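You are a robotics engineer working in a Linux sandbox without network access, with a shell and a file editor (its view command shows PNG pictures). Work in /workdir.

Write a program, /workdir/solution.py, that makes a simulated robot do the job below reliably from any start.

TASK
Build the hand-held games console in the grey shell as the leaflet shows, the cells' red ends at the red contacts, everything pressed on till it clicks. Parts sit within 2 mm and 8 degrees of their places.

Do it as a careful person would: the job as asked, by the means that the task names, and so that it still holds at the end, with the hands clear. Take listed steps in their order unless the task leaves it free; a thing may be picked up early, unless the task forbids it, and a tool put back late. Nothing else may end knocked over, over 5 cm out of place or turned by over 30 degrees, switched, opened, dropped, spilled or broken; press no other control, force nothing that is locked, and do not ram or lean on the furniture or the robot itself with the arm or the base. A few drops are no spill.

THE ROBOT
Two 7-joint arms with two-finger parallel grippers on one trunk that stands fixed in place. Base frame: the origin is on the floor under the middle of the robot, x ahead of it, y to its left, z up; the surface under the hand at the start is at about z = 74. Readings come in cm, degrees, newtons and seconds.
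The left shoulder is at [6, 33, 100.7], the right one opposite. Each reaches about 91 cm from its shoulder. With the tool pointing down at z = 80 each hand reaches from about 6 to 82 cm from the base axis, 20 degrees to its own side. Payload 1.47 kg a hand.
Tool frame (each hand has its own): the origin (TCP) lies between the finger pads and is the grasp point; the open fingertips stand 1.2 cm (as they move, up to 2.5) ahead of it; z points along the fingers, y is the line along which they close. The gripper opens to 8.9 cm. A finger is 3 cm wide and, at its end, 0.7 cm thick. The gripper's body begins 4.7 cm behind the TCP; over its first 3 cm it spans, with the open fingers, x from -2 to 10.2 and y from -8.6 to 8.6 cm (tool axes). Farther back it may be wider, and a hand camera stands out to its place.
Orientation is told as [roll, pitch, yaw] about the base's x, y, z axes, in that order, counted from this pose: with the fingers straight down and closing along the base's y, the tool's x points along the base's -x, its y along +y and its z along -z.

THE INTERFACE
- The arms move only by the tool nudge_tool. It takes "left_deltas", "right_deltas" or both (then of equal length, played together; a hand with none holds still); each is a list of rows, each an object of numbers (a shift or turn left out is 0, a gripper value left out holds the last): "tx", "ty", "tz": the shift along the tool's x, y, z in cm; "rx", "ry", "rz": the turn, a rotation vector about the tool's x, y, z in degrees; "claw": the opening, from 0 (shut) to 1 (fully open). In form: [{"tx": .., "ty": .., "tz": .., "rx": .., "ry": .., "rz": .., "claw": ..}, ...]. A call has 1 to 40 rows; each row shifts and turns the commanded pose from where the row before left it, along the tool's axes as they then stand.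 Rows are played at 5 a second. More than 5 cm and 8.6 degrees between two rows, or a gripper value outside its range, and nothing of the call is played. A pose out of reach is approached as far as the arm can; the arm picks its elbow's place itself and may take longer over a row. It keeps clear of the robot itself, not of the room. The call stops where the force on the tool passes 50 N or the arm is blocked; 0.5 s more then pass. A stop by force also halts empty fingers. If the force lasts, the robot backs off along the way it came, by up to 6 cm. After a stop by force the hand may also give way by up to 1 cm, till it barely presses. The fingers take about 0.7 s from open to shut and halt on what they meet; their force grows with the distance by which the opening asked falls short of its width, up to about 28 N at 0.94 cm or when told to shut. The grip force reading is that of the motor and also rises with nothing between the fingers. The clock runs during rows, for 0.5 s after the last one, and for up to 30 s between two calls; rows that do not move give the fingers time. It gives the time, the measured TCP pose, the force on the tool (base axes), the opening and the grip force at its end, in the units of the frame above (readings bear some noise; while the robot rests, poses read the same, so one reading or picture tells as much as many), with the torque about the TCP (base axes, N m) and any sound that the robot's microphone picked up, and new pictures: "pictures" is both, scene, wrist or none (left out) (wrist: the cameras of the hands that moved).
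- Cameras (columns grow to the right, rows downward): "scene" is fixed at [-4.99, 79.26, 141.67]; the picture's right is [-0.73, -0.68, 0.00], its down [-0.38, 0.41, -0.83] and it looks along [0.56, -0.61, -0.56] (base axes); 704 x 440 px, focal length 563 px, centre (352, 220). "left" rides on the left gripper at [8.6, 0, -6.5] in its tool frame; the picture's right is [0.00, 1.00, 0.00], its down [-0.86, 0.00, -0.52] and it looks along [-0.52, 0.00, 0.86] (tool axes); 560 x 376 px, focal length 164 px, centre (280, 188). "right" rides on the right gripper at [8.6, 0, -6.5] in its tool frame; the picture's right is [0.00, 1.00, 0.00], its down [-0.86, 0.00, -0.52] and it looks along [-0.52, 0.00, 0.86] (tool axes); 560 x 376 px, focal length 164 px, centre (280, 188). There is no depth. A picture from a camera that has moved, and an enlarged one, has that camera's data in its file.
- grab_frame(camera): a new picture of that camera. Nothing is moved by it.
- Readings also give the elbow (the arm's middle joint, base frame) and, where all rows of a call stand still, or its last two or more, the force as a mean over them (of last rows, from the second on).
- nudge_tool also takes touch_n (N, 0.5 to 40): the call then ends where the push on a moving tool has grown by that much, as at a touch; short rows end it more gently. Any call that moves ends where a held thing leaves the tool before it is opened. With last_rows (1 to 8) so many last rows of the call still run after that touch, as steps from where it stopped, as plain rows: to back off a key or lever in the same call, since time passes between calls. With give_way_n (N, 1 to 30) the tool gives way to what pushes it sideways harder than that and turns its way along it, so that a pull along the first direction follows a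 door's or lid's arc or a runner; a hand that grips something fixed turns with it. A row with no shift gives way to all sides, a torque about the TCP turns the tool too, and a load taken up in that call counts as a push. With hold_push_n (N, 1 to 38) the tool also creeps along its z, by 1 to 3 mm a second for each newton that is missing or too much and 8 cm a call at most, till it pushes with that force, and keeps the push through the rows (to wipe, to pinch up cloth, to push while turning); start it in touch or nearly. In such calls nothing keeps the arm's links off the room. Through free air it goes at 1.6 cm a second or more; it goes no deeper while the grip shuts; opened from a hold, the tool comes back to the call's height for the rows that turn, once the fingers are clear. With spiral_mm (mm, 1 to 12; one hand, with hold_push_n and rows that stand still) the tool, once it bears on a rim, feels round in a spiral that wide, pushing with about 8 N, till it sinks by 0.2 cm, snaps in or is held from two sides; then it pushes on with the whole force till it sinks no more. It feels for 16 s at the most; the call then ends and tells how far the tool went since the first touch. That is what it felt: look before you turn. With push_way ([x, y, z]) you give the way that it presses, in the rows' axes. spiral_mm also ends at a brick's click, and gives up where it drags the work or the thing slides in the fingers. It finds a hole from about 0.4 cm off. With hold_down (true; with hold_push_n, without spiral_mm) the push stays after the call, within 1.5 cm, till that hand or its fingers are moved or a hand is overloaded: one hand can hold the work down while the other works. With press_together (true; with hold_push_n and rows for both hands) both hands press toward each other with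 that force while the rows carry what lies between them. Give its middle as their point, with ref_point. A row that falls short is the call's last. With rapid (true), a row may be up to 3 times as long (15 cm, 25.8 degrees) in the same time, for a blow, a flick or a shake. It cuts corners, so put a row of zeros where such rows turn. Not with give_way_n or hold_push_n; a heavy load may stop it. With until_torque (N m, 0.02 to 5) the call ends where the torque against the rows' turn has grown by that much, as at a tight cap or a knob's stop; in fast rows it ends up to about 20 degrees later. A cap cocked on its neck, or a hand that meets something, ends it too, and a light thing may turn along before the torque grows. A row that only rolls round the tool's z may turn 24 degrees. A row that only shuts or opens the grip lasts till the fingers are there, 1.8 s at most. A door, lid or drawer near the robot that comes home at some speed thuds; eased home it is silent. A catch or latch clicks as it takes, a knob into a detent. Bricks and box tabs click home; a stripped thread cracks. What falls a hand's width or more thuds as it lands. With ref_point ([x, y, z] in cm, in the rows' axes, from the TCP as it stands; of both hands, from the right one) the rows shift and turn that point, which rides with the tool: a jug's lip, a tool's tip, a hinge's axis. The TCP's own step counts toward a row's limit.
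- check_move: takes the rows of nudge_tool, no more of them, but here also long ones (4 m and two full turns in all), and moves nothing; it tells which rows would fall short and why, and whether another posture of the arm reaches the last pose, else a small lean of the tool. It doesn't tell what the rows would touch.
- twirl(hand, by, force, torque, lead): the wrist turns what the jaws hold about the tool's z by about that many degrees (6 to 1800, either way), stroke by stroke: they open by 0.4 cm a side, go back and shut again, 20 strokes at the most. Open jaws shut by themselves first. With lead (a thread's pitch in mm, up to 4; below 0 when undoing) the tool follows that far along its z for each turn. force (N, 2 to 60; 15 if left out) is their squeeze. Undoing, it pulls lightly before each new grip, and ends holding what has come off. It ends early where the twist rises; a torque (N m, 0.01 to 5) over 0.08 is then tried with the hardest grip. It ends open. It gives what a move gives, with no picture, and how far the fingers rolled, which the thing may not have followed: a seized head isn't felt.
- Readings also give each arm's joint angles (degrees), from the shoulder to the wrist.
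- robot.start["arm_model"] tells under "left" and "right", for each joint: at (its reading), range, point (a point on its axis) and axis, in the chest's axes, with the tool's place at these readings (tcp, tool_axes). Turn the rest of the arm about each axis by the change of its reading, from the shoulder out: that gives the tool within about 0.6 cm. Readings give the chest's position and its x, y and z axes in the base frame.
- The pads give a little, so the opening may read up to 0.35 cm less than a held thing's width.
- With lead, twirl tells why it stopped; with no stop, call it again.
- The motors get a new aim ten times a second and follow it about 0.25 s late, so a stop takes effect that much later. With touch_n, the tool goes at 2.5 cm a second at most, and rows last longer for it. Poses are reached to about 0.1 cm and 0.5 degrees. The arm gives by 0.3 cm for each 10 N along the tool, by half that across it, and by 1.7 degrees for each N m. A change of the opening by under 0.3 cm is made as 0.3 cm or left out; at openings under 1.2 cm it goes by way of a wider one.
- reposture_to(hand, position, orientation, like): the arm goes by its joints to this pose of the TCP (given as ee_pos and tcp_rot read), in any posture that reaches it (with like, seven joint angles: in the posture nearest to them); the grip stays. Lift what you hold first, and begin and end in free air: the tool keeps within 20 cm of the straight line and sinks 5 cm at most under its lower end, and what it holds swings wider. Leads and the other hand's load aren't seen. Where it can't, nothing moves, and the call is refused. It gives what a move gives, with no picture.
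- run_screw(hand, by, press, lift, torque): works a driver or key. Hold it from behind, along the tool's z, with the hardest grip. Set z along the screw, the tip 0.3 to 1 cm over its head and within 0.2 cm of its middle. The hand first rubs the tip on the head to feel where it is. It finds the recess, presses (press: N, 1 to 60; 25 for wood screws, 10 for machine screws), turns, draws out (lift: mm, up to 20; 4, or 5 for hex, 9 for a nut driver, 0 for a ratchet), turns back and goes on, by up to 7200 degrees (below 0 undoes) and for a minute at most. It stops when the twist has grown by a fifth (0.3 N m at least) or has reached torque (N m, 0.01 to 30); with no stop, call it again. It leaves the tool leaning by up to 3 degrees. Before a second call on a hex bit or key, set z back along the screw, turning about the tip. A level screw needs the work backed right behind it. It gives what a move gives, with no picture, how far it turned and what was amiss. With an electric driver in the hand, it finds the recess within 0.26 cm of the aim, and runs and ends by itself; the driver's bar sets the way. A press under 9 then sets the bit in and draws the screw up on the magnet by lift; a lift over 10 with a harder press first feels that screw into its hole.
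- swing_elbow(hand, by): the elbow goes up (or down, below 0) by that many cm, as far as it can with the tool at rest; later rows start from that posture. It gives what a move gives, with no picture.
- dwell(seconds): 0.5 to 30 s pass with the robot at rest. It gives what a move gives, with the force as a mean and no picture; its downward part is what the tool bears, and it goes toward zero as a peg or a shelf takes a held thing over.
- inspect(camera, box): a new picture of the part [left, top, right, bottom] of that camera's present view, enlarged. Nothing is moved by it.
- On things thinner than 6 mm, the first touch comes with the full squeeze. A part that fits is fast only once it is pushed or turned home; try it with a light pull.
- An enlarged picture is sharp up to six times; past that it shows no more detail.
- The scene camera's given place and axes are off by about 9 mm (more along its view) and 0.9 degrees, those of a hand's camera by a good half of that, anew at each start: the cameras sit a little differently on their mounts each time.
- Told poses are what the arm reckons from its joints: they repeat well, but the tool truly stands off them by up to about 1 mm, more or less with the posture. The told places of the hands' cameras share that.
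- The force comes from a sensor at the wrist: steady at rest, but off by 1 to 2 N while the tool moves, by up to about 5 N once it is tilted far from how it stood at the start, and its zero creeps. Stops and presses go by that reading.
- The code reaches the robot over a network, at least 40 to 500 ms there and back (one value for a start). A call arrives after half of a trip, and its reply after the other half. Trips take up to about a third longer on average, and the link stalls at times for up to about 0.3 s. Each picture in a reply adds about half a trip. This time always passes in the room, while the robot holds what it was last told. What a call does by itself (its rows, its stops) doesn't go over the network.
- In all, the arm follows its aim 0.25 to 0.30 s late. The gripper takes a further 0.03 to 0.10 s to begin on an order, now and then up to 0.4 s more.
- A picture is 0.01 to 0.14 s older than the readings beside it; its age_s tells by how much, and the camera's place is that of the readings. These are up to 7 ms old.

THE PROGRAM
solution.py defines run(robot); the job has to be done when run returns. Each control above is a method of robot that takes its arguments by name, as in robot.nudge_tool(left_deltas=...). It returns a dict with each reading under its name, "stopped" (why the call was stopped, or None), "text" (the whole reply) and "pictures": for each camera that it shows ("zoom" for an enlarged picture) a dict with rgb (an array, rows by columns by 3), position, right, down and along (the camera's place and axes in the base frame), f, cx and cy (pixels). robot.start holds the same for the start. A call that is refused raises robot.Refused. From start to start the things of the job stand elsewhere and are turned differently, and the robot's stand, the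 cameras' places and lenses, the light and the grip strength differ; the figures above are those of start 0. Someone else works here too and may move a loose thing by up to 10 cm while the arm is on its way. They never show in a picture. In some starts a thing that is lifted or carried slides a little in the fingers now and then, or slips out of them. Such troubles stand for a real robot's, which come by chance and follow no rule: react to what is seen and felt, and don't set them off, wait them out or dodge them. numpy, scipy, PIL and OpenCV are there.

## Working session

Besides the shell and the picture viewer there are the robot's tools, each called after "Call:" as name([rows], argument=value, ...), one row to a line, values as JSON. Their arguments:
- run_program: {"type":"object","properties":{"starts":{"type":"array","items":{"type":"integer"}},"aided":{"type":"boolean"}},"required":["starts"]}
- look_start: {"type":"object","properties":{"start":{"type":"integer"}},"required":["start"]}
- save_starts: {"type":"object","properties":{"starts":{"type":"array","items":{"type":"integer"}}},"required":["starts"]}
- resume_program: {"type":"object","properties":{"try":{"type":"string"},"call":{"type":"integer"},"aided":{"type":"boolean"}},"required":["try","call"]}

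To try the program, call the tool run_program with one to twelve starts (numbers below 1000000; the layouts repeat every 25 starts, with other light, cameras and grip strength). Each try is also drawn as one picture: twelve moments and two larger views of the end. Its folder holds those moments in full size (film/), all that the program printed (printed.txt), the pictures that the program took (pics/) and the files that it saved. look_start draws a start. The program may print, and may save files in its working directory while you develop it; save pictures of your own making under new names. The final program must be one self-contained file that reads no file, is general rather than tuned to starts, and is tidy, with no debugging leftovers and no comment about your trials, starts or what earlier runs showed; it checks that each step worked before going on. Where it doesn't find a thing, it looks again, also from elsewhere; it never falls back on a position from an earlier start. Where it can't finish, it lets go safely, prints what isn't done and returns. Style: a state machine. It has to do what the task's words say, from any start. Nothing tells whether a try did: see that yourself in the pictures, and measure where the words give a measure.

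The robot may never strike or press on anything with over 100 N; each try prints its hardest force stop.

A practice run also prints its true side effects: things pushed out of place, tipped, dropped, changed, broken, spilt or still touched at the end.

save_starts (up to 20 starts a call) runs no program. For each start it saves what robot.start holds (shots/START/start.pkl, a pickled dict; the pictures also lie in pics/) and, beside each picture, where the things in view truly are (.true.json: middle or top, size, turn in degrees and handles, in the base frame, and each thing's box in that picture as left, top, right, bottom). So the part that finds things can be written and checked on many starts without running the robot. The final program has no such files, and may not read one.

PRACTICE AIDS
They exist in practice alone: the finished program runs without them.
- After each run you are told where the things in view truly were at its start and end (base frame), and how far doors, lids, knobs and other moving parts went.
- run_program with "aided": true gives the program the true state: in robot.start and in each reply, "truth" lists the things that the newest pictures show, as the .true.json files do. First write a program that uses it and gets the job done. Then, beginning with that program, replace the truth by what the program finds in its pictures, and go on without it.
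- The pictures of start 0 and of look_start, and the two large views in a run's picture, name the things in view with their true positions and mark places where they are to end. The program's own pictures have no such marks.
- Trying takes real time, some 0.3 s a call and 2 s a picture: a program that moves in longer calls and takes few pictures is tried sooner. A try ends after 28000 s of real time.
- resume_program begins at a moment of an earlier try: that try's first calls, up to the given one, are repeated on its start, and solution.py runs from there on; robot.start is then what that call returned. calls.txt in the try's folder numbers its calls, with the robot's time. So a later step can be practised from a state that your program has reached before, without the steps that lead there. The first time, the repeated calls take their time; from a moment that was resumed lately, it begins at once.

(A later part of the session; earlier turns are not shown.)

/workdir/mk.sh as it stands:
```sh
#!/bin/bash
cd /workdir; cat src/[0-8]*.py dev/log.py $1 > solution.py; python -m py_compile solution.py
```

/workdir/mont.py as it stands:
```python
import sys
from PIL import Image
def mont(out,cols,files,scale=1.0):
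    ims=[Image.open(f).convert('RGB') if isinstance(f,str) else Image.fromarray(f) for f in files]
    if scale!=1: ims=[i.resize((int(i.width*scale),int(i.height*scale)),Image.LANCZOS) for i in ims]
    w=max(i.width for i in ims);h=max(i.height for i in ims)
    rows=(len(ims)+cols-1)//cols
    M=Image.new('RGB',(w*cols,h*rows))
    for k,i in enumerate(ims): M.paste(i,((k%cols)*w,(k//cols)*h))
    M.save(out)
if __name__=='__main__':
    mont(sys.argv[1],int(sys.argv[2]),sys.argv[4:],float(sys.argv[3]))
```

```bash
cd /workdir && cat src/70_job.py
```

```text
# ---------------------------------------------------------------- the job

TABLE_LEVEL, HOVER, PATIENCE = 74.0, 4.0, 70
PARKS = {"left": (42, 48), "right": (44, -32)}
LANES = {"left": (8, 38), "right": (-20,)}
STATIONS = ((42, 0), (53, 10), (66, 26))


def station(x, y, lean=0):
    return shift(x, y, TABLE_LEVEL + 23 - lean / 10) @ spin("y", -lean) @ spin("z", 180) @ DOWN


def raised(pose, height):
    return shift(z=height) @ pose


class Job:
    """The state machine. Each state is a method that returns the next state."""

    def __init__(self, robot):
        self.hands = [Hand(robot, "right"), Hand(robot, "left")]
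        self.bench = Bench(TABLE_LEVEL)
        self.planner = Planner(self.bench, self.hands)
        self.steps, self.shell_set = list(STEPS), False
        self.thing, self.plan, self.hand = None, None, self.hands[0]
        self.like = None        # which of its like turns the part takes on its seat; None while it is only being moved
        self.effort = self.surveys = self.misses = self.regrips = 0
        self.note = robot.note  # DEV

    def run(self):
        state = self.survey
        while state:
            self.effort += 1
            try:
                state = state() if self.effort < PATIENCE else self.give_up()
            except Dropped:
                self.note("DROPPED", self.thing.name)  # DEV
                state = self.note_fall
            except Mishap:
                self.note("MISHAP", sys.exc_info()[1])  # DEV
                state = self.recover

    def progress(self):
        self.effort = self.surveys = self.regrips = 0
        self.planner.failed.clear()

    # ------------------------------------------------------------ moving

    def go(self, hand, goal, gap=None):
        """Takes the hand up, across and down to a pose, low if it holds a part, and round the leaflet if need be."""
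        bench, load = self.bench, hand.load
        points, blocks, floor = gripper_points(max(hand.gap, gap or 0)), bench.fence(), 6.0
        if load:
            points, floor = np.vstack([points, carry(load.base @ load.thing.rest, load.thing.kind.hull)]), 3.0
            blocks = blocks[:0] if load.thing is bench.shell else blocks

        def lifted(pose, height):
            return hand.chain.within_reach(raised(pose, max(0, TABLE_LEVEL + height - carry(pose, points)[:, 2].min())))

        def clear(pose, room=0.3):
            at = carry(pose, points)
            return at[:, 2].min() > TABLE_LEVEL + floor and distances(at, blocks).min() > room and bench.clears(at)

        def routes():
            for inward, height in itertools.product(((), (0,), (1,), (0, 1)), floor + np.array([0.9, 2.5, 4, 7])):
                ends = [lifted(hand.pose, height), lifted(goal, height)]
                nearer = [hand.chain.join(np.r_[min(T[0, 3], 55), T[1:3, 3]], np.zeros(3), hand.chain.split(T)[1]) for T in ends]
                yield [ends[0], *(lifted(nearer[k], height) for k in inward), ends[1]]

        if not hand.near(goal, 2.5, 12):
            route = next((stops for stops in routes() if all(clear(pose, 1.2) for a, b in zip(stops, stops[1:]) for pose in hand.line(a, b, 2, 20))),
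                         [lifted(hand.pose, 14), lifted(goal, 14)])
            if not hand.near(route[0], 0.3, 1):
                hand.move(route[0], 1.2)
            for stop in route[1:]:
                hand.swing(stop, clear)
        if not hand.near(goal, 0.3, 1.5):
            hand.move(goal, 1.0, gap)
        elif gap is not None and abs(gap - hand.gap) > 0.2:
            hand.grip(gap)
        if not hand.near(goal, 0.6, 3):
            self.note("NOT AT GOAL", goal[:3, 3], hand.pose[:3, 3])  # DEV

    def park(self, hand):
        if norm(hand.pose[:3, 3] - station(*PARKS[hand.side])[:3, 3]) > 2:
            self.go(hand, station(*PARKS[hand.side]))

    def use(self, hand):
        """Makes this the working hand and takes the other out of its way."""
        self.park(next(other for other in self.hands if other is not hand))
        self.hand = hand
        return hand

    def let_go(self, gap, rise=3.0):
        self.hand.load = None
        self.hand.grip(gap)
        self.hand.move(self.hand.chain.within_reach(raised(self.hand.pose, rise)), 0.75)

    # ------------------------------------------------------------ seeing

    def relocate(self):
        """Finds the part to be taken again in a close picture; tells whether it is there."""
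        thing, kind = self.thing, self.bench.looks(self.thing)
        view = self.hand.look(carry(thing.base @ thing.rest, kind.hull), 1.6)
        if self.bench.perched(thing):
            found = fit([view], kind.body, thing.base @ thing.rest, thing.base, (0.3, 0.3, 0, 0, 0, 3), (0.5, 0.5, 0.1, 2, 2, 4))
            thing.base = found.pose @ inv(thing.rest)
            self.note("relocate perched", thing.name, round(found.score, 2))  # DEV
            return found.score > 0.35
        starts = [(thing.stance, thing.base), (thing.stance, thing.base @ spin("z", 180))][:1 + (kind.period(thing.stance) == 360)]
        starts += [(stance, base) for stance in thing.stances for base in placings(view, kind, stance, thing.base[:3, 3], 1.5)]
        if thing.name == "cell":
            starts = [(stance, raised(base, TABLE_LEVEL + self.bench.bed(base) - base[2, 3])) for stance, base in starts]
        options = [trace(view, kind, *start) for start in starts]
        found = max(options, key=lambda s: s.score * s.edge)
        self.note("relocate", thing.name, [(s.stance[0], round(s.score, 2), round(s.edge, 2)) for s in options], show(inv(thing.base) @ found.base))  # DEV
        if found.score < 0.55 or found.edge < 0.42:
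            return False
        turn, period = heading((inv(thing.base) @ found.base)[:3, 0]), kind.period(found.stance)
        thing.stance, thing.base = found.stance, found.base @ spin("z", -period * round(turn / period) if period else -turn)
        return True

    def measure_hold(self, view):
        """Measures where the part sits between the fingers; tells whether it is still held as it was taken."""
        hand, thing = self.hand, self.thing
        pivot, square = hand.pose @ shift(z=tip_reach(hand.gap) - 0.6), bool(thing.kind.period(thing.stance))
        found = fit([view], thing.kind.body, hand.carried(), pivot, (0.5, 0.15, 0, 0, 3, 1.5 * square), (0.5, 0.1, 0.01, 0, 0.5, 1.5 * square))
        slid = inv(pivot) @ found.pose @ inv(hand.carried()) @ pivot
        self.note("held", thing.name, round(found.score, 2), found.count, show(slid))  # DEV
        hand.load = hand.load._replace(base=inv(hand.pose) @ found.pose @ inv(thing.rest))
        return found.score > 0.45 and abs(slid[0, 3]) < 0.25 and abs(slid[0, 2]) < 0.05

    def measure_shell(self, view, span, blinds):
        """Measures the assembly round the present seat; tells whether it shows where it is expected."""
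        bench, body = self.bench, self.bench.looks(self.bench.shell).body
        for reach in (span, 1.5):
            found = fit([view], body, bench.shell.base, self.seat(), (reach, reach, 0, 0, 0, 5 * reach), (1, 1, 0, 0, 0, 5), blinds)
            self.note("shell", round(found.score, 2), found.count, show(inv(self.seat()) @ found.pose @ inv(bench.shell.base) @ self.seat()))  # DEV
            if found.score > 0.36:
                bench.place_shell(found.pose)
                return True
        return False

    def seat(self):
        return self.bench.named(self.steps[0].parent).base @ self.steps[0].seat

    def round_seat(self):
        """Points that a picture of the present seat should hold."""
        half = max(4.0, self.thing.kind.radius + 1.5)
        return carry(self.seat(), np.vstack([np.c_[half * CORNERS, np.zeros(4)], carry(self.thing.rest, self.thing.kind.hull)]))

    def seated_tool(self):
        """The tool's pose once the held part is on its seat."""
        return self.seat() @ self.like @ inv(self.hand.load.base)

    def height(self):
        """How far the held part is above its seat."""
        return self.hand.pose[2, 3] - self.seated_tool()[2, 3]

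    # ------------------------------------------------------------ states: finding things

    def survey(self):
        """Looks over the whole table, each time from other places."""
        bench, views = self.bench, []
        back, aside = ((0, 0), (4, 6), (2, -5))[self.surveys % 3]
        self.surveys += 1
        for hand in self.hands:
            for lane, y in enumerate(LANES[self.use(hand).side]):
                for x, lean in STATIONS[::-1 if lane else 1]:
                    self.go(hand, station(x - back, y + aside, lean), FULL_GAP)
                    if not hand.calibrated:
                        hand.calibrate()
                    if hand.table is None:
                        hand.table = table_hue(hand.snap((116, 0, 444, 220)))
                    views.append(hand.snap((95, 0, 465, 248)))
        bench.find(views, [bench.shell, *bench.loose()])
        bench.chart(views)
        for t in bench.things: self.note(t.name, t.stance, t.lost, None if t.base is None else show(t.base))  # DEV
        missing = any(thing.lost for thing in bench.things if thing.name != "rest")
        return self.survey if missing and self.surveys < 2 else self.choose

    def search(self):
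        """Looks for a lost thing round where it was, on the table and on top of other things."""
        bench, thing, views = self.bench, self.thing, []
        for side in (-5, 5) if thing.base is not None else ():
            hand, pose = self.planner.lookout(sorted(self.hands, key=lambda h: h is not self.hand), thing.base[:3, 3], side)
            if hand:
                self.go(self.use(hand), pose, FULL_GAP)
                views.append(hand.look(carry(frame(thing.base[:3, 3]), np.c_[13 * CORNERS, np.zeros(4)])))
        bench.find(views, [thing])
        self.note("search", thing.name, thing.lost, thing.stance, None if thing.base is None else show(thing.base))  # DEV
        if not thing.lost:
            return self.choose
        return self.survey if self.surveys < 3 else self.give_up

    def note_fall(self):
        """The held part has slipped out: it is lost somewhere below the hand, in any stance."""
        hand, thing = self.hand, self.thing
        thing.base = shift(*hand.carried()[:2, 3], TABLE_LEVEL)
        thing.lost, thing.stances, hand.load = True, list(thing.kind.stances), None
        return self.choose

    # ------------------------------------------------------------ states: taking and moving things

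    def choose(self):
        """Decides what is done next, with which hand and which grip."""
        bench, planner = self.bench, self.planner
        if not self.steps:
            return self.finish
        parts = [thing for thing in bench.loose() if thing.name == self.steps[0].kind]
        lost = [thing for thing in (bench.shell, *parts) if thing.lost and (thing.base is not None or all(p.lost for p in parts) or thing is bench.shell)]
        if lost:
            self.thing = lost[0]
            return self.search
        self.like, self.misses = None, 0
        if not self.shell_set:
            self.thing, self.plan = bench.shell, planner.shell_plan()
            self.note("===== shell", self.plan and self.plan.hand.side)  # DEV
            if self.plan:
                return self.approach
        options = []
        for thing in (part for part in parts if not part.lost):
            seatings = planner.seatings(thing, self.seat())
            plan = planner.direct(thing, thing.base, seatings) if thing.stance == thing.mounting and not bench.perched(thing) else None
            options.append((-1 if bench.perched(thing) else plan.cost if plan else math.inf, thing, plan, seatings))
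        _, thing, plan, seatings = min(options, key=lambda option: option[0])
        if not seatings and self.shell_set:
            self.shell_set = False
            return self.choose
        if plan:
            self.like = inv(self.seat()) @ plan.goal
        elif thing.stance != thing.mounting:
            plan = planner.tipping(thing, thing.base)
        self.thing, self.plan = thing, plan or cheapest([planner.staging(thing, seatings), planner.raking(thing)])
        if not self.plan:
            return self.give_up
        self.note("=====", self.steps[0].title, "seat" if self.like is not None else "stage" if self.plan.grip else "rake", self.plan.hand.side, round(self.plan.cost, 1))  # DEV
        return self.approach if self.plan.grip else self.rake

    def approach(self):
        """Brings the open fingers over the part and checks that it lies as planned for."""
        thing, hand = self.thing, self.use(self.plan.hand)
        before, stance = thing.base, thing.stance
        self.go(hand, hand.chain.within_reach(before @ shift(z=HOVER) @ self.plan.hold), self.plan.gap)
        thing.lost = not self.relocate()
        if thing is self.bench.shell:
            self.bench.place_shell(thing.base)
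        moved = norm(thing.base[:3, 3] - before[:3, 3]) > 0.8 or angle_between(thing.base, before) > 8 or thing.stance != stance
        return self.choose if thing.lost or moved else self.grasp

    def grasp(self):
        thing, plan, hand = self.thing, self.plan, self.hand
        goal = thing.base @ plan.hold
        hand.move(thing.base @ shift(z=2.6) @ plan.hold, 0.5)
        hand.move(goal, 0.45, touch_n=6)
        if hand.near(goal, 0.35, 3):
            hand.grip(0)
        if not hand.near(goal, 0.5, 3) or abs(hand.gap - plan.grip.width) > 0.4:
            self.note("GRASP FAILED", hand.gap, show(inv(goal) @ hand.pose))  # DEV
            self.planner.failed.append((hand, goal))
            self.let_go(plan.gap)
            return self.choose
        base = inv(hand.pose) @ thing.base
        base[1, 3] = inv(plan.hold)[1, 3]
        hand.load = Load(thing, base, hand.gap)
        hand.move(hand.chain.within_reach(thing.base @ shift(z=1.5) @ inv(base)), 0.75)
        return self.set_down if self.like is None else self.align

    def rake(self):
        """Puts the fingertips down behind a far part and draws it nearer."""
        thing, plan, hand = self.thing, self.plan, self.use(self.plan.hand)
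        start = thing.base @ plan.hold
        self.go(hand, hand.chain.within_reach(raised(start, HOVER)), plan.gap)
        hand.move(start, 0.45, touch_n=4)
        if hand.near(start, 0.5, 3):
            hand.move(plan.goal @ plan.hold, 0.5, touch_n=8)
            thing.base = hand.pose @ inv(plan.hold)
            thing.base = shift(*thing.base[:2, 3], TABLE_LEVEL)
            hand.move(shift(*(start[:3, 3] - hand.pose[:3, 3]) / 5) @ hand.pose, 0.7)
        self.planner.failed.append((hand, start))
        thing.lost = True
        return self.choose

    def set_down(self):
        """Sets the held part on the table; where something is in the way, the place is given up."""
        thing, plan, hand = self.thing, self.plan, self.hand
        goal = plan.goal @ inv(hand.load.base)
        self.go(hand, raised(goal, 3.5))
        hand.move(raised(goal, 0.8), 0.5, touch_n=4)
        if hand.near(raised(goal, 0.8), 0.4, 3):
            hand.move(raised(goal, -0.4), 0.2, touch_n=3)
        self.note("set down at", hand.pose[2, 3] - goal[2, 3])  # DEV
        if hand.pose[2, 3] > goal[2, 3] + 1.3:
            self.planner.failed.append((hand, goal))
            return self.put_aside
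        pose = hand.carried()
        self.let_go(plan.gap)
        thing.stance = min(thing.kind.stances, key=lambda stance: abs(thing.kind.stances[stance][2, 2] - pose[2, 2]))
        base = pose @ inv(thing.rest)
        thing.base = shift(*base[:2, 3], TABLE_LEVEL) @ spin("z", heading(base[:3, 0]))
        if thing is self.bench.shell:
            self.bench.place_shell(thing.base)
            self.shell_set = True
        return self.choose

    def put_aside(self):
        """Picks a free place nearby for the held part, so that it can be taken anew."""
        hand = self.hand
        held = self.plan._replace(hold=inv(hand.load.base))
        plans = itertools.islice(self.planner.landings(self.thing, held, hand.pose[:2, 3]), 25)
        plan = cheapest(p._replace(cost=self.planner.cost(hand, p.goal @ p.hold, p.gap, self.bench.blocks(self.thing))
                                   + angle_between(p.goal @ p.hold, hand.pose) / 200) for p in plans)
        self.note("PUT ASIDE", plan and show(plan.goal))  # DEV
        if not plan:
            return self.give_up
        self.plan = plan
        return self.set_down

    def recover(self):
        """After a blocked or refused move: rises clear and starts the step anew."""
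        hand = self.hand
        hand.move(hand.chain.within_reach(raised(hand.pose, 3)), 0.5, touch_n=15)
        if self.plan:
            self.planner.failed += [(hand, base @ self.plan.hold) for base in (self.thing.base, self.plan.goal)]
        return self.put_aside if hand.load else self.choose if self.bench.inland.any() else self.survey

    # ------------------------------------------------------------ states: building a part in

    def align(self):
        """Brings the held part over its seat by what the camera shows."""
        hand, entry = self.hand, self.steps[0].entry
        self.go(hand, raised(self.seated_tool(), entry + 2.5))
        for span, height in ((0.6, 1.0), (0.15, 0.15)):
            view = hand.look(np.vstack([carry(hand.carried(), self.thing.kind.hull), self.round_seat()]), 1.0)
            if not self.measure_hold(view) and self.regrips < 2:
                hand.play([{}])
                self.regrips += 1
                return self.put_aside
            if not self.measure_shell(view, span, [(self.thing.kind.body, hand.carried())]):
                self.bench.shell.lost = True
                return self.put_aside
            hand.move(raised(self.seated_tool(), entry + height), 0.35)
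        hand.clicked = False
        return self.lay_cell if self.thing.name == "cell" else self.lower

    def report(self, what):  # DEV
        self.note(what, show(inv(self.seat() @ self.like) @ self.hand.pose @ self.hand.load.base))  # DEV

    def lower(self):
        """Lets the part down till it touches and eases it onto its pins or into its rim."""
        hand = self.hand
        hand.move(raised(self.seated_tool(), -0.5), 0.25, touch_n=3)
        self.report("touch")  # DEV
        hand.push(6)
        self.report("push 6")  # DEV
        if not hand.clicked and 0.22 < self.height() < 1.1:
            hand.push(10, spiral_mm=2)
            self.report("spiral")  # DEV
        return self.press if hand.clicked or -0.35 < self.height() <= 0.22 else self.back_off

    def press(self):
        """Presses the part on till it clicks."""
        hand, step = self.hand, self.steps[0]
        for force in (14, 24, 34) if step.clicks else (14,):
            if not hand.clicked:
                hand.push(force)
                self.report("push %d" % force)  # DEV
        hand.push(2)
        self.report("push 2")  # DEV
        if step.clicks and not hand.clicked:
            return self.back_off
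        self.let_go(hand.gap + 0.6, 3.5)
        return self.check

    def back_off(self):
        """The part didn't go home: lifts it off, to aim again or to take it anew."""
        hand = self.hand
        self.note("BACK OFF")  # DEV
        hand.move(raised(hand.pose, self.steps[0].entry + 2.5 - self.height()), 0.4)
        self.misses += 1
        if self.misses < 2:
            return self.align
        self.planner.failed.append((hand, self.seated_tool()))
        return self.put_aside

    def lay_cell(self):
        """The fingers have no room beside a seated cell: it is laid on its clips and pressed in with the shut fingertips."""
        hand = self.hand
        hand.move(raised(self.seated_tool(), 1.25), 0.25, touch_n=3)
        self.report("low")  # DEV
        if self.height() > 1.5:
            return self.back_off
        self.let_go(2.25, 2.5)
        self.thing.base = raised(self.seat(), 0.6)
        return self.press_cell

    def press_cell(self):
        hand = self.hand
        hand.grip(0)
        tool = self.seat() @ self.like @ holding(GRIPS["cell"]._replace(width=0, tip=1.82), heading(-self.plan.hold[:3, 0]))
        hand.move(raised(tool, -0.3), 0.25, touch_n=3)
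        self.note("touch", show(inv(tool) @ hand.pose))  # DEV
        for force in (13, 20):
            if not hand.clicked:
                hand.push(force)
                self.note("push %d" % force, show(inv(tool) @ hand.pose))  # DEV
        home = hand.clicked and hand.pose[2, 3] < tool[2, 3] + 0.25
        hand.move(raised(hand.pose, 3.5), 0.7)
        return self.check if home else self.unseated

    def check(self):
        """Looks at the part on its seat. One that has clicked is home; a board has to show squarely on its pins."""
        thing, step, bench = self.thing, self.steps[0], self.bench
        view = self.hand.look(self.round_seat(), 0.5)
        self.measure_shell(view, 0.5, [(thing.kind.body, self.seat() @ thing.rest)])
        seat = self.seat()
        found = fit([view], thing.kind.body, seat @ thing.rest, seat, (0.3, 0.3, 0, 0, 0, 2), (0.5, 0.5, 0, 0, 0, 3))
        off = inv(seat) @ found.pose @ inv(thing.rest)
        self.note("after", round(found.score, 2), found.count, show(off))  # DEV
        if not step.clicks and (found.score < 0.4 or norm(off[:2, 3]) > 0.2 or abs(heading(off[:3, 0])) > 2):
            return self.unseated
        thing.fixed = inv(bench.shell.base) @ seat
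        bench.place_shell(bench.shell.base)
        self.steps.pop(0)
        self.progress()
        return self.choose

    def unseated(self):
        """The part was let go of but isn't home: it has to be found and taken again."""
        self.note("UNSEATED")  # DEV
        self.thing.base, self.thing.lost = self.seat(), True
        return self.choose

    # ------------------------------------------------------------ states: ending

    def finish(self):
        for hand in self.hands:
            self.park(hand)
        print("The console is built.")

    def give_up(self):
        print("Not done:", ", ".join(step.title for step in self.steps))
        try:
            if self.hand.load:
                self.hand.move(raised(self.hand.pose, TABLE_LEVEL - self.hand.carried()[2, 3] - 1), 0.4, touch_n=3)
                self.let_go(self.hand.gap + 0.8)
            for hand in self.hands:
                self.park(hand)
        except Mishap as mishap:
            print("A hand could not be taken clear:", mishap)
```

```bash
cd /workdir && cat dev/log.py dev/full.py sl.sh ins.py lib.py
```

```text
import pickle as _pk, time as _time, sys
class _Log:
    def __init__(s,r): s._r=r; s.start=r.start; s.Refused=r.Refused; s.n=0; s.log=[('start',{},r.start)]; s.t=0; s.f=open('calls.log','w')
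    def __getattr__(s,name):
        def call(**k):
            t=_time.time()
            try: r=getattr(s._r,name)(**k)
            except s.Refused as e:
                print('#%d+ %s REFUSED %s %s'%(s.n,name,e,np.round(k.get('position',0),1)),file=s.f,flush=True); raise
            s.n+=1; s.log.append((name,k,r)); s.t=r.get('time',s.t)
            h='left' if 'left_deltas' in k else 'right' if 'right_deltas' in k else k.get('hand')
            o={a:(round(b,2) if isinstance(b,float) else b) for a,b in k.items() if 'deltas' not in a and a not in('position','like','orientation','box','hand')}
            m='#%d t%.1f %s %s'%(s.n,s.t,name[:5],o or '')
            if h and h+'_ee_pos' in r:
                std=('time','left_','right_','chest','left joints','right joints','stops so far','truth')
                m+=' %s n%d %s %s F%s g%.2f/%.0f J3 %.0f J7 %.0f'%(h[0],len(k.get(h+'_deltas',[])),r[h+'_ee_pos'],r[h+'_tcp_rot'],r[h+'_wrist_force'],r[h+'_finger_gap'],r[h+'_grasp_force'],r[h+'_joint angles'][2],r[h+'_joint angles'][6])
                m+=' '+' | '.join(l for l in r['text'].split('\n') if not l.startswith(std))
            print(m,'rt%.1f'%(_time.time()-t),file=s.f,flush=True)
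            return r
        return call
    def note(s,*a): print('   >',*a,file=s.f,flush=True)
    def save(s): _pk.dump(s.log,open('log.pkl','wb'))
np.set_printoptions(precision=2,suppress=True,linewidth=170)
STATES={}
def run(robot):
    robot=_Log(robot)
    try: go(robot)
    finally: robot.save(); _pk.dump(STATES,open('states.pkl','wb'))
def show(T): return '[%.2f %.2f %.2f | %.1f %.1f %.1f]'%(*T[:3,3],*Rot.from_matrix(T[:3,:3]).as_rotvec(degrees=True))
def dump(job):
    b=job.bench
    return dict(hands=[(h.correction,h.table,h.told_offset) for h in job.hands],things=[(t.stance,t.base,t.fixed,t.lost,t.stances) for t in b.things],relief=b.relief.astype('f2'),inland=b.inland.astype('f2'),n=len(job.steps),shell=job.shell_set)
_choose=Job.choose
def _c(job):
    r=job.hands[0].robot; STATES[r.n]=dump(job); r.note('choose at',r.n); return _choose(job)
Job.choose=_c
def resumed(robot,run,call):
    d='/workdir/runs/%s/'%run; S=_pk.load(open(d+'states.pkl','rb'))[call]; start=_pk.load(open(d+'log.pkl','rb'))[0][2]
    now=robot.start; robot.start=start; job=Job(robot); b=job.bench; robot.n=call
    for h,x in zip(job.hands,S['hands']): h.correction,h.table,h.told_offset=x; h.calibrated=True; h.play([{}])
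    for t,x in zip(b.things,S['things']): t.stance,t.base,t.fixed,t.lost,t.stances=x
    b.relief,b.inland=S['relief'].astype(float),S['inland'].astype(float); job.steps=STEPS[len(STEPS)-S['n']:]; job.shell_set=S['shell']
    survey=job.survey
    def first(): job.survey=survey; return job.choose
    job.survey=first
    return job
def go(robot): Job(robot).run()
#!/bin/bash
# sl.sh RUN START [from-pattern] : short log
f=$(ls -d runs/$(printf %03d $1)_start$2*)/calls.log
sed -e 's/ nudge / /' -e 's/stopped in row \([0-9]*\) ([a-z]* hand): the force on the tool changed by as much as was asked.*pose is now the measured one/TOUCH\1/' -e "s/{'rapid': True}/rapid/" -e 's/ J3 -\?[0-4] / /' -e 's/ rt[0-9.]*$//' -e "s/[{}',]//g" -e 's/; the commanded pose is now the measured one//' $f | grep -v ' inspe '
import sys,re,glob
L=open(glob.glob('runs/%03d_start%s*/calls.log'%(int(sys.argv[1]),sys.argv[2]))[0]).read().split('\n'); o=''
for i,l in enumerate(L):
    w=l.split()
    if not w: continue
    if w[0]=='>':
        k=w[1]
        if k=='=====': print(o); o=L[i-2].split()[0]+' '+' '.join(w[2:])+':'
        elif k in('touch','low','spiral'): o+=' %s %s'%(k,l[l.index('[')+1:l.index('|')].strip().replace(' ',','))
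        elif k=='push': o+=' %sN(%s) %s'%(w[2],re.search(r'F\[.*, (.*?)\]',L[i-1])[1],l[l.index('[')+1:l.index('|')].split()[2])+(' '+L[i-1].split('heard:')[1].split(' rt')[0].split('|')[0].upper() if 'heard' in L[i-1] else '')
        elif k=='after': o+=' after %s %s'%(w[2],l[l.index('[')+1:l.index('|')].strip().replace(' ',','))
        elif k in('MISHAP','NOT','search','tip'): o+=' <'+l[5:110]+'>'
    elif 'heard' in l and 'hold_push' not in l: o+=' {%s %s}'%(w[0],l.split('heard:')[1].split(' rt')[0])
print(o)
import pickle,sys,time,glob,json
for f in sorted(glob.glob('/workdir/src/[0-8]*.py')): exec(compile(open(f).read(),f,'exec'))
from mont import mont
np.set_printoptions(precision=3,suppress=True,linewidth=170)
GAM=(255*(np.arange(256)/255)**0.6).astype('u1')
def draw(v,es,im=None):
    im=np.ascontiguousarray(GAM[v.rgb]) if im is None else im
    for e in es if isinstance(es,list) else [es]:
        if not e.count: continue
        o,w=e.match(np.zeros(e.count),1.5)
        for p,k in zip(e.uv,w): cv2.circle(im,tuple((p*16).astype(int)),18,(0,255,0) if k>.4 else (255,0,255),-1,cv2.LINE_AA,4)
    return im
def runlog(n):
    d=glob.glob('/workdir/runs/%03d_*'%n)[0]; return pickle.load(open(d+'/log.pkl','rb'))
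def toolpose(r,side):
    return frame(r[side+'_ee_pos'],Rot.from_euler('xyz',r[side+'_tcp_rot'],degrees=True).as_matrix())@DOWN
def dimjac(e,P,pose):
    J=np.zeros((e.count,len(P),7)); g=e.slope@pose[:3,:3]
    for j,(row,s) in enumerate(zip(e.rows,g)):
        k=int(row[6]); p=P[k]; L=int(row[7]); d=row[:2]-(p.x,p.y)
        if L: n=np.array([row[4],-row[3]])
        else:
            n=d-np.sign(d)*(p.hx-p.r,p.hy-p.r); n=n/(norm(n)+1e-9)
        J[j,k,0],J[j,k,1]=s[0],s[1]
        if L==ord('i'): J[j,k,6]=-s[:2]@n
        if p.r==p.hx==p.hy: J[j,k,2]=s[:2]@n
        else:
            J[j,k,2]=s[0]*np.sign(d[0]); J[j,k,3]=s[1]*np.sign(d[1])
        if L==ord('b'): J[j,k,4]=s[2]
        elif L: J[j,k,5]=s[2]
    return J.reshape(e.count,-1)
def survey_views(s,run=9):
    L=pickle.load(open('/workdir/runs/%03d_start%d/log.pkl'%(run,s),'rb')); cal={k:r for n,k,r in L if n=='cal'}
    off={h:L[0][2]['pictures'][h]['position']-(toolpose(L[0][2],h)@MOUNT)[:3,3] for h in cal}
    V=[];T={}
    for n,k,r in L:
        if n=='cal': continue
        for t in r.get('truth') or []: T[(t['name'],round(t['centre'][0]),round(t['centre'][1]))]=t
        if n=='inspect' and k['box'][1]==0:
            h=k['camera']; p=r['pictures']['zoom']; v=View(dict(p,position=p['position']-off[h]),cal[h]); v.blinds=[(gripper_blind(8.88),v.told@inv(MOUNT)@SIDEWAYS)]; V.append(v)
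    return V,list(T.values())
KIND={'grey console shell':'shell','green main board':'main','white key board':'white','purple key board':'purple','teal lithium cell':'cell','blue computer module':'module','black direction pad':'pad','red button':'red','yellow button':'yellow','orange grip cover':'orange','cream grip cover':'cream','black screen cover':'screen','grey thumb cap':'cap','cream cell rest':'rest'}
def runviews(run,s):
    L=pickle.load(open(glob.glob('/workdir/runs/%03d_start%d*/log.pkl'%(run,s))[0],'rb')); n=-1; V={}
    for name,k,r in L:
        if name=='view':
            v=View(last['pictures']['zoom']); v.pose,v.tool,v.gap,v.table=r; v.side=k; v.pose=shift(*v.tool[:3,2]*(.09 if run<12 else 0))@v.pose; v.blinds=[(gripper_blind(v.gap),v.tool@SIDEWAYS)]; v.truth=last.get('truth'); V[n]=v
        else: n+=1; last=r
    return V
def show(T): return '[%.2f %.2f %.2f | %.1f %.1f %.1f]'%(*T[:3,3],*Rot.from_matrix(T[:3,:3]).as_rotvec(degrees=True))
PAL=dict(table=(90,130,100),dark=(40,40,40),light=(230,230,230),cream=(230,210,160),green=(0,150,0),teal=(0,200,200),blue=(0,0,255),purple=(150,0,200),red=(255,0,0),yellow=(255,255,0),orange=(255,130,0),unseen=(0,0,0))
def labelpic(v): return np.array([PAL[c] for c in COLOURS],'u1')[colour_labels(v)]
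def tagged(run,s,tag):
    """(call, words, view) for each note with this tag, with the view taken last"""
    V=runviews(run,s); out=[]; n=None; title=None
    for l in open(glob.glob('/workdir/runs/%03d_start%d*/calls.log'%(run,s))[0]):
        w=l.split()
        if l[0]=='#' and w[2]=='inspe': n=int(w[0][1:])
        if w[0]=='>' and w[1]==tag: out.append((n,w[2:],V[n]))
    return out
```

```bash
cd /workdir && ./mk.sh dev/full.py && wc solution.py && ls runs
```

```text
 1641 10485 86716 solution.py
002_start1
003_start0
004_start0
005_start0
006_start0
007_start0
009_start1
009_start10
009_start11
009_start3
009_start4
009_start6
009_start7
009_start9
010_start0
010_start1
010_start3
010_start4
011_start1
011_start4
011_start6
011_start7
```

Call:
run_program(starts=[4,6,9,0], aided=true)

```text
start 4: the program ran to its end; ended at 706 s after 476 calls; force stops 0; side effects: none; picture: runs/012_start4/film.png
truly, at the start (base frame, cm): grey console shell middle [66.8, 13.0, 75.4], turned -90.0 degrees; green main board middle [52.9, 21.7, 74.4], turned 11.0 degrees; white key board middle [77.9, 24.1, 75.3], turned 2.0 degrees; purple key board middle [57.6, -19.3, 75.3], turned 171.0 degrees; teal lithium cell middle [50.6, 47.5, 74.9], turned 70.0 degrees; teal lithium cell middle [47.3, 30.6, 74.9], turned 176.0 degrees; blue computer module middle [51.1, -3.8, 74.7], turned -12.0 degrees; black direction pad middle [57.5, 29.4, 74.9], turned -7.0 degrees; red button middle [65.6, -3.0, 74.7], turned -178.0 degrees; yellow button middle [72.4, -22.2, 74.7], turned 172.0 degrees; orange grip cover middle [81.4, 45.8, 75.0], turned -42.0 degrees; cream grip cover middle [72.4, -12.5, 75.0], turned -60.0 degrees; black screen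 cover middle [78.1, 1.8, 75.0], turned -91.0 degrees; grey thumb cap middle [59.7, 11.7, 74.8], turned 179.0 degrees; grey thumb cap middle [61.7, -26.3, 74.8], turned 2.0 degrees
truly, at the end (base frame, cm): grey console shell middle [39.5, 3.5, 75.4], turned -89.0 degrees; green main board middle [41.2, 3.5, 76.7], turned -89.0 degrees; white key board middle [39.3, 12.0, 77.6], turned -89.0 degrees; purple key board middle [39.6, -5.0, 77.6], turned -89.0 degrees; teal lithium cell middle [39.6, -5.0, 75.2], turned -90.0 degrees; teal lithium cell middle [39.3, 12.0, 75.2], turned -88.0 degrees; blue computer module middle [41.2, 3.5, 77.2], turned -89.0 degrees; black direction pad middle [37.7, 12.0, 77.7], turned 1.0 degrees; red button middle [39.0, -5.9, 77.7], turned 39.0 degrees; yellow button middle [37.5, -4.1, 77.7], turned -118.0 degrees; orange grip cover middle [39.3, 12.0, 77.3], turned -89.0 degrees; cream grip cover middle [39.6, -5.0, 77.3], turned -89.0 degrees; black screen cover middle [41.2, 3.6, 77.3], turned 91.0 degrees; grey thumb cap middle [41.5, 12.1, 79.1], turned 165.0 degrees; grey thumb cap middle [41.8, -4.9, 79.1], turned 33.0 degrees; cream cell rest middle [58.8, 42.0, 74.5], turned -90.0 degrees
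The console is built.

start 6: the program ran to its end; ended at 913 s after 505 calls; force stops 0; side effects: none; picture: runs/012_start6/film.png
truly, at the start (base frame, cm): grey console shell middle [65.6, 14.1, 75.4], turned -86.0 degrees; green main board middle [77.0, 17.8, 74.4], turned 102.0 degrees; white key board middle [50.3, 20.1, 75.3], turned -14.0 degrees; purple key board middle [61.3, -6.7, 75.3], turned -67.0 degrees; teal lithium cell middle [41.7, 47.5, 74.9], turned -142.0 degrees; teal lithium cell middle [50.7, 27.6, 74.9], turned -102.0 degrees; blue computer module middle [78.0, 3.9, 74.7], turned 28.0 degrees; black direction pad middle [72.5, 32.8, 74.9], turned -65.0 degrees; red button middle [47.2, 2.2, 74.7], turned -23.0 degrees; yellow button middle [56.2, -0.1, 74.7], turned -167.0 degrees; orange grip cover middle [82.4, 44.2, 75.0], turned -53.0 degrees; cream grip cover middle [82.8, -14.0, 75.0], turned 105.0 degrees; black screen cover middle [66.9, -31.7, 75.0], turned 115.0 degrees; grey thumb cap middle [77.5, 34.2, 74.8], turned -58.0 degrees; grey thumb cap middle [60.2, -21.7, 74.8], turned 59.0 degrees; cream cell rest middle [58.8, 42.0, 74.5], turned -90.0 degrees
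truly, at the end (base frame, cm): grey console shell middle [36.7, 4.4, 75.4], turned -79.0 degrees; green main board middle [38.4, 4.7, 76.7], turned -79.0 degrees; white key board middle [35.0, 12.7, 77.6], turned -79.0 degrees; purple key board middle [38.4, -3.9, 77.6], turned -79.0 degrees; teal lithium cell middle [35.1, 12.8, 75.2], turned -79.0 degrees; teal lithium cell middle [38.4, -3.9, 75.2], turned -79.0 degrees; blue computer module middle [38.4, 4.7, 77.2], turned -79.0 degrees; black direction pad middle [33.5, 12.4, 77.7], turned -79.0 degrees; red button middle [37.8, -4.9, 77.7], turned 105.0 degrees; yellow button middle [36.1, -3.4, 77.7], turned -94.0 degrees; orange grip cover middle [35.1, 12.8, 77.3], turned -79.0 degrees; cream grip cover middle [38.4, -3.9, 77.3], turned -79.0 degrees; black screen cover middle [38.4, 4.7, 77.3], turned -79.0 degrees; grey thumb cap middle [40.5, -3.5, 79.1], turned -107.0 degrees; grey thumb cap middle [37.2, 13.1, 79.1], turned 100.0 degrees; cream cell rest middle [58.8, 42.0, 74.5], turned -90.0 degrees
The console is built.

start 9: the program ran to its end; ended at 797 s after 487 calls; force stops 0; side effects: none; picture: runs/012_start9/film.png
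truly, at the start (base frame, cm): grey console shell middle [67.9, 13.0, 75.4], turned -89.0 degrees; green main board middle [56.8, 11.7, 74.4], turned -79.0 degrees; white key board middle [72.7, 32.6, 75.3], turned 80.0 degrees; purple key board middle [47.4, 24.2, 75.3], turned -109.0 degrees; teal lithium cell middle [45.4, 37.5, 74.9], turned 17.0 degrees; teal lithium cell middle [68.3, 42.3, 74.9], turned 173.0 degrees; blue computer module middle [45.6, -8.0, 74.7], turned -71.0 degrees; black direction pad middle [72.7, 51.5, 74.9], turned -87.0 degrees; red button middle [65.2, -9.6, 74.7], turned -91.0 degrees; yellow button middle [57.6, -13.1, 74.7], turned 64.0 degrees; orange grip cover middle [90.0, 42.3, 75.0], turned -68.0 degrees; cream grip cover middle [78.2, 11.2, 75.0], turned 11.0 degrees; black screen cover middle [73.3, -7.4, 75.0], turned -61.0 degrees; grey thumb cap middle [61.2, 28.2, 74.8], turned 140.0 degrees; grey thumb cap middle [78.3, 21.0, 74.8], turned -137.0 degrees; cream cell rest middle [58.8, 42.0, 74.5], turned -90.0 degrees
truly, at the end (base frame, cm): grey console shell middle [40.8, 3.3, 75.4], turned 0.0 degrees; green main board middle [40.8, 5.0, 76.7], turned 0.0 degrees; purple key board middle [49.3, 3.4, 77.6], turned 0.0 degrees; teal lithium cell middle [32.3, 3.3, 75.2], turned 1.0 degrees; teal lithium cell middle [49.3, 3.4, 75.2], turned 0.0 degrees; blue computer module middle [40.8, 5.0, 77.2], turned 0.0 degrees; black direction pad middle [32.3, 1.7, 77.7], turned 180.0 degrees; red button middle [50.2, 2.7, 77.7], turned 141.0 degrees; yellow button middle [48.4, 1.3, 77.7], turned 134.0 degrees; orange grip cover middle [32.3, 3.3, 77.3], turned 0.0 degrees; cream grip cover middle [49.3, 3.4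, 77.3], turned 0.0 degrees; black screen cover middle [40.8, 5.0, 77.3], turned 1.0 degrees; grey thumb cap middle [32.3, 5.5, 79.1], turned 96.0 degrees; grey thumb cap middle [49.3, 5.6, 79.1], turned -77.0 degrees; cream cell rest middle [58.8, 42.0, 74.5], turned -90.0 degrees; blue processor module middle [59.8, 82.0, 74.8], turned -97.0 degrees
The console is built.

start 0: the program ran to its end; ended at 747 s after 468 calls; force stops 0; side effects: none; picture: runs/012_start0/film.png
truly, at the start (base frame, cm): grey console shell middle [62.2, 6.1, 75.4], turned -177.0 degrees; green main board middle [67.1, 35.7, 74.4], turned 126.0 degrees; white key board middle [55.3, 18.8, 75.3], turned 46.0 degrees; purple key board middle [41.7, -28.9, 75.3], turned 150.0 degrees; teal lithium cell middle [38.4, 40.5, 74.9], turned -76.0 degrees; teal lithium cell middle [38.6, 33.7, 74.9], turned 102.0 degrees; blue computer module middle [61.0, -20.4, 74.7], turned -119.0 degrees; black direction pad middle [66.6, 48.5, 74.9], turned -106.0 degrees; red button middle [46.5, -9.5, 74.7], turned 127.0 degrees; yellow button middle [58.5, -28.2, 74.7], turned -147.0 degrees; orange grip cover middle [51.8, 52.1, 75.0], turned 19.0 degrees; cream grip cover middle [69.3, -33.7, 75.0], turned 134.0 degrees; black screen cover middle [71.8, -12.1, 75.0], turned -125.0 degrees; grey thumb cap middle [36.0, 3.3, 74.8], turned -1.0 degrees; grey thumb cap middle [43.2, 7.2, 74.8], turned -162.0 degrees; cream cell rest middle [53.8, 37.0, 74.5], turned -90.0 degrees
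truly, at the end (base frame, cm): grey console shell middle [36.4, 16.2, 75.4], turned -171.0 degrees; green main board middle [36.7, 14.6, 76.7], turned -171.0 degrees; white key board middle [44.8, 17.6, 77.6], turned -171.0 degrees; purple key board middle [28.0, 14.9, 77.6], turned -171.0 degrees; teal lithium cell middle [44.8, 17.6, 75.2], turned -171.0 degrees; teal lithium cell middle [28.0, 14.9, 75.2], turned -171.0 degrees; blue computer module middle [36.7, 14.6, 77.2], turned -171.0 degrees; black direction pad middle [44.6, 19.2, 77.7], turned -170.0 degrees; red button middle [27.0, 15.5, 77.7], turned 139.0 degrees; yellow button middle [28.6, 17.1, 77.7], turned 17.0 degrees; orange grip cover middle [44.8, 17.6, 77.3], turned -171.0 degrees; cream grip cover middle [28.0, 14.9, 77.3], turned -171.0 degrees; black screen cover middle [36.7, 14.6, 77.3], turned -171.0 degrees; grey thumb cap middle [28.4, 12.8, 79.1], turned 7.0 degrees; grey thumb cap middle [45.2, 15.4, 79.1], turned -153.0 degrees; cream cell rest middle [53.8, 37.0, 74.5], turned -90.0 degrees
The console is built.
```

```bash
cd /workdir; for s in 4 6 9 0; do echo "--- $s"; grep -E "DROPPED|MISHAP|GRASP FAILED|BACK OFF|PUT ASIDE|UNSEATED|NOT AT|REFUSED|search|spiral \[|stage|rake|thud" runs/012_start$s/calls.log | cut -c1-220; done; python ins.py 12 4
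```

```text
--- 4
   > spiral [-0.15 0.09 0.24 | 0.1 0.1 -0.8]
   > BACK OFF
   > spiral [-0.03 0.16 0.22 | 0.2 0.3 -0.5]
   > BACK OFF
   > PUT ASIDE [52.00 2.00 74.00 | -0.0 -0.0 -90.0]
   > ===== white key board stage left 1.6
   > ===== yellow button stage right 0.1
   > ===== yellow button stage right 0.0
   > ===== red button stage left 0.6
   > ===== orange grip cover stage left 2.0
   > ===== screen cover stage left 4.8
--- 6
   > ===== main board stage left 1.6
   > ===== computer module stage left 2.5
   > spiral [-0.02 0.24 0.20 | 0.1 -0.2 -0.9]
   > spiral [-0.04 -0.11 -0.03 | 1.1 -0.0 -0.6]
   > ===== yellow button stage left 0.4
   > ===== red button stage right 0.1
   > ===== orange grip cover stage left 1.9
   > spiral [0.05 0.14 0.37 | 0.4 -0.4 -1.0]
   > BACK OFF
   > spiral [0.08 0.14 0.36 | 0.4 -0.0 0.2]
   > BACK OFF
   > PUT ASIDE [48.00 20.00 74.00 | -0.0 -0.0 -90.0]
   > ===== cream grip cover stage right 2.0
   > BACK OFF
   > PUT ASIDE [52.00 2.00 74.00 | -0.0 -0.0 -120.0]
--- 9
   > spiral [0.09 0.03 0.24 | 0.4 -0.1 -0.7]
   > BACK OFF
   > spiral [0.09 0.06 0.23 | 0.6 -0.2 -0.3]
   > BACK OFF
   > PUT ASIDE [42.00 -6.00 74.00 | 0.0 0.0 0.0]
   > spiral [0.13 -0.04 0.23 | -0.2 -0.2 -1.1]
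   > BACK OFF
   > spiral [0.16 -0.05 0.21 | 0.0 -0.0 -0.8]
   > ===== yellow button stage right 0.1
   > ===== red button stage right 0.1
   > spiral [0.10 0.10 0.12 | -0.1 -0.1 -0.1]
   > ===== orange grip cover stage left 4.9
   > ===== cream grip cover stage left 2.8
   > ===== screen cover stage right 1.5
   > ===== right thumb cap stage left 0.9
--- 0
   > spiral [-0.07 -0.22 0.25 | -0.3 0.2 -0.7]
   > BACK OFF
   > spiral [-0.09 -0.24 0.24 | -0.3 0.1 -1.1]
   > BACK OFF
   > PUT ASIDE [50.00 4.00 74.00 | 0.0 0.0 180.0]
   > spiral [-0.17 0.07 0.26 | 0.0 0.3 -1.1]
   > BACK OFF
   > spiral [-0.17 0.15 0.24 | -0.3 0.3 -0.8]
   > BACK OFF
   > PUT ASIDE [42.00 30.00 74.00 | 0.0 0.0 180.0]
   > spiral [-0.15 0.08 0.23 | -0.0 0.2 -0.3]
   > BACK OFF
   > ===== yellow button stage right 0.4
   > ===== red button stage right 0.0
   > PUT ASIDE [58.00 20.00 74.00 | 0.0 0.0 180.0]

> shell left:
#38 left cell seat left 0.4: low 0.00,0.04,1.24 touch -0.02,0.02,-0.68 13N(11.1) -0.01  SNAP after 0.71 0.00,0.04,0.00
> right cell seat left 0.8: low -0.03,-0.01,1.24 touch 0.02,0.02,-0.65 13N(10.9) -0.03  SNAP after 0.65 -0.18,-0.04,0.00
> main board seat left 0.5: touch -0.00,-0.03,0.03 6N(4.7) -0.00 14N(14.2) -0.01 2N(0.6) 0.02 after 0.59 -0.06,-0.06,0.00
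> computer module seat right 1.0: touch -0.01,0.00,0.25 6N(6.0) 0.24 spiral -0.15,0.09,0.24 touch -0.05,0.02,0.25 6N(5.5) 0.23 spiral -0.03,0.16,0.22
#136 computer module seat right 0.8: touch 0.04,0.01,0.23 6N(5.3) 0.21 14N(14.2) 0.21 24N(25.0) 0.10  SNAP 2N(2.5) 0.12 after 0.56 -0.07,-0.02,0.00
> white key board stage left 1.6:
#173 white key board seat left 0.8: touch 0.09,-0.01,0.08 6N(5.1) 0.07 14N(13.1) 0.06 2N(0.9) 0.09 after 0.53 -0.01,-0.00,0.00
> purple key board seat right 0.7: touch -0.04,-0.01,0.01 6N(6.1) -0.00 14N(13.9) -0.02 2N(2.9) -0.01 after 0.65 0.03,-0.01,0.00
> yellow button stage right 0.1:
#229 yellow button stage right 0.0:
#246 yellow button seat right 0.6: touch 0.02,0.10,0.12 6N(6.7) 0.08 14N(13.3) -0.01  SNAP 2N(3.1) -0.01 after 0.75 0.00,-0.00,-0.00
> red button stage left 0.6:
#286 red button seat left 1.4: touch 0.01,-0.00,0.08 6N(6.1) 0.05 14N(15.4) -0.04  SNAP 2N(2.8) -0.03 after 0.71 -0.01,-0.03,0.00
> direction pad seat left 0.6: touch -0.07,-0.02,0.54 6N(4.7) 0.13 14N(14.1) 0.10 24N(25.3) -0.00  SNAP 2N(2.7) -0.00 after 0.64 -0.04,-0.03,0.00
> orange grip cover stage left 2.0:
#349 orange grip cover seat left 0.6: touch 0.01,0.01,0.22 6N(5.8) 0.19 14N(14.1) 0.11 24N(22.6) -0.04  SNAP 2N(2.4) -0.00 after 0.68 -0.03,0.00,-0.00
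> cream grip cover seat right 0.9: touch -0.07,0.03,0.17 6N(6.5) 0.14 14N(12.6) 0.13 24N(22.5) -0.00  SNAP 2N(2.9) 0.02 after 0.86 -0.03,0.03,0.00
> screen cover stage left 4.8:
#411 screen cover seat left 0.5: touch 0.04,0.04,0.16 6N(5.1) 0.13 14N(12.8) 0.14 24N(22.1) 0.03  SNAP 2N(3.3) 0.00 after 0.77 -0.04,0.04,0.00
> left thumb cap seat left 0.3: touch 0.00,-0.07,0.11 6N(5.4) 0.09 14N(15.6) -0.01  SNAP 2N(3.3) 0.02 after 0.49 -0.02,-0.00,0.00
> right thumb cap seat right 0.3: touch -0.01,-0.00,0.13 6N(5.8) 0.11 14N(14.7) -0.01  SNAP 2N(2.8) -0.00 after 0.76 0.01,0.03,-0.00
```

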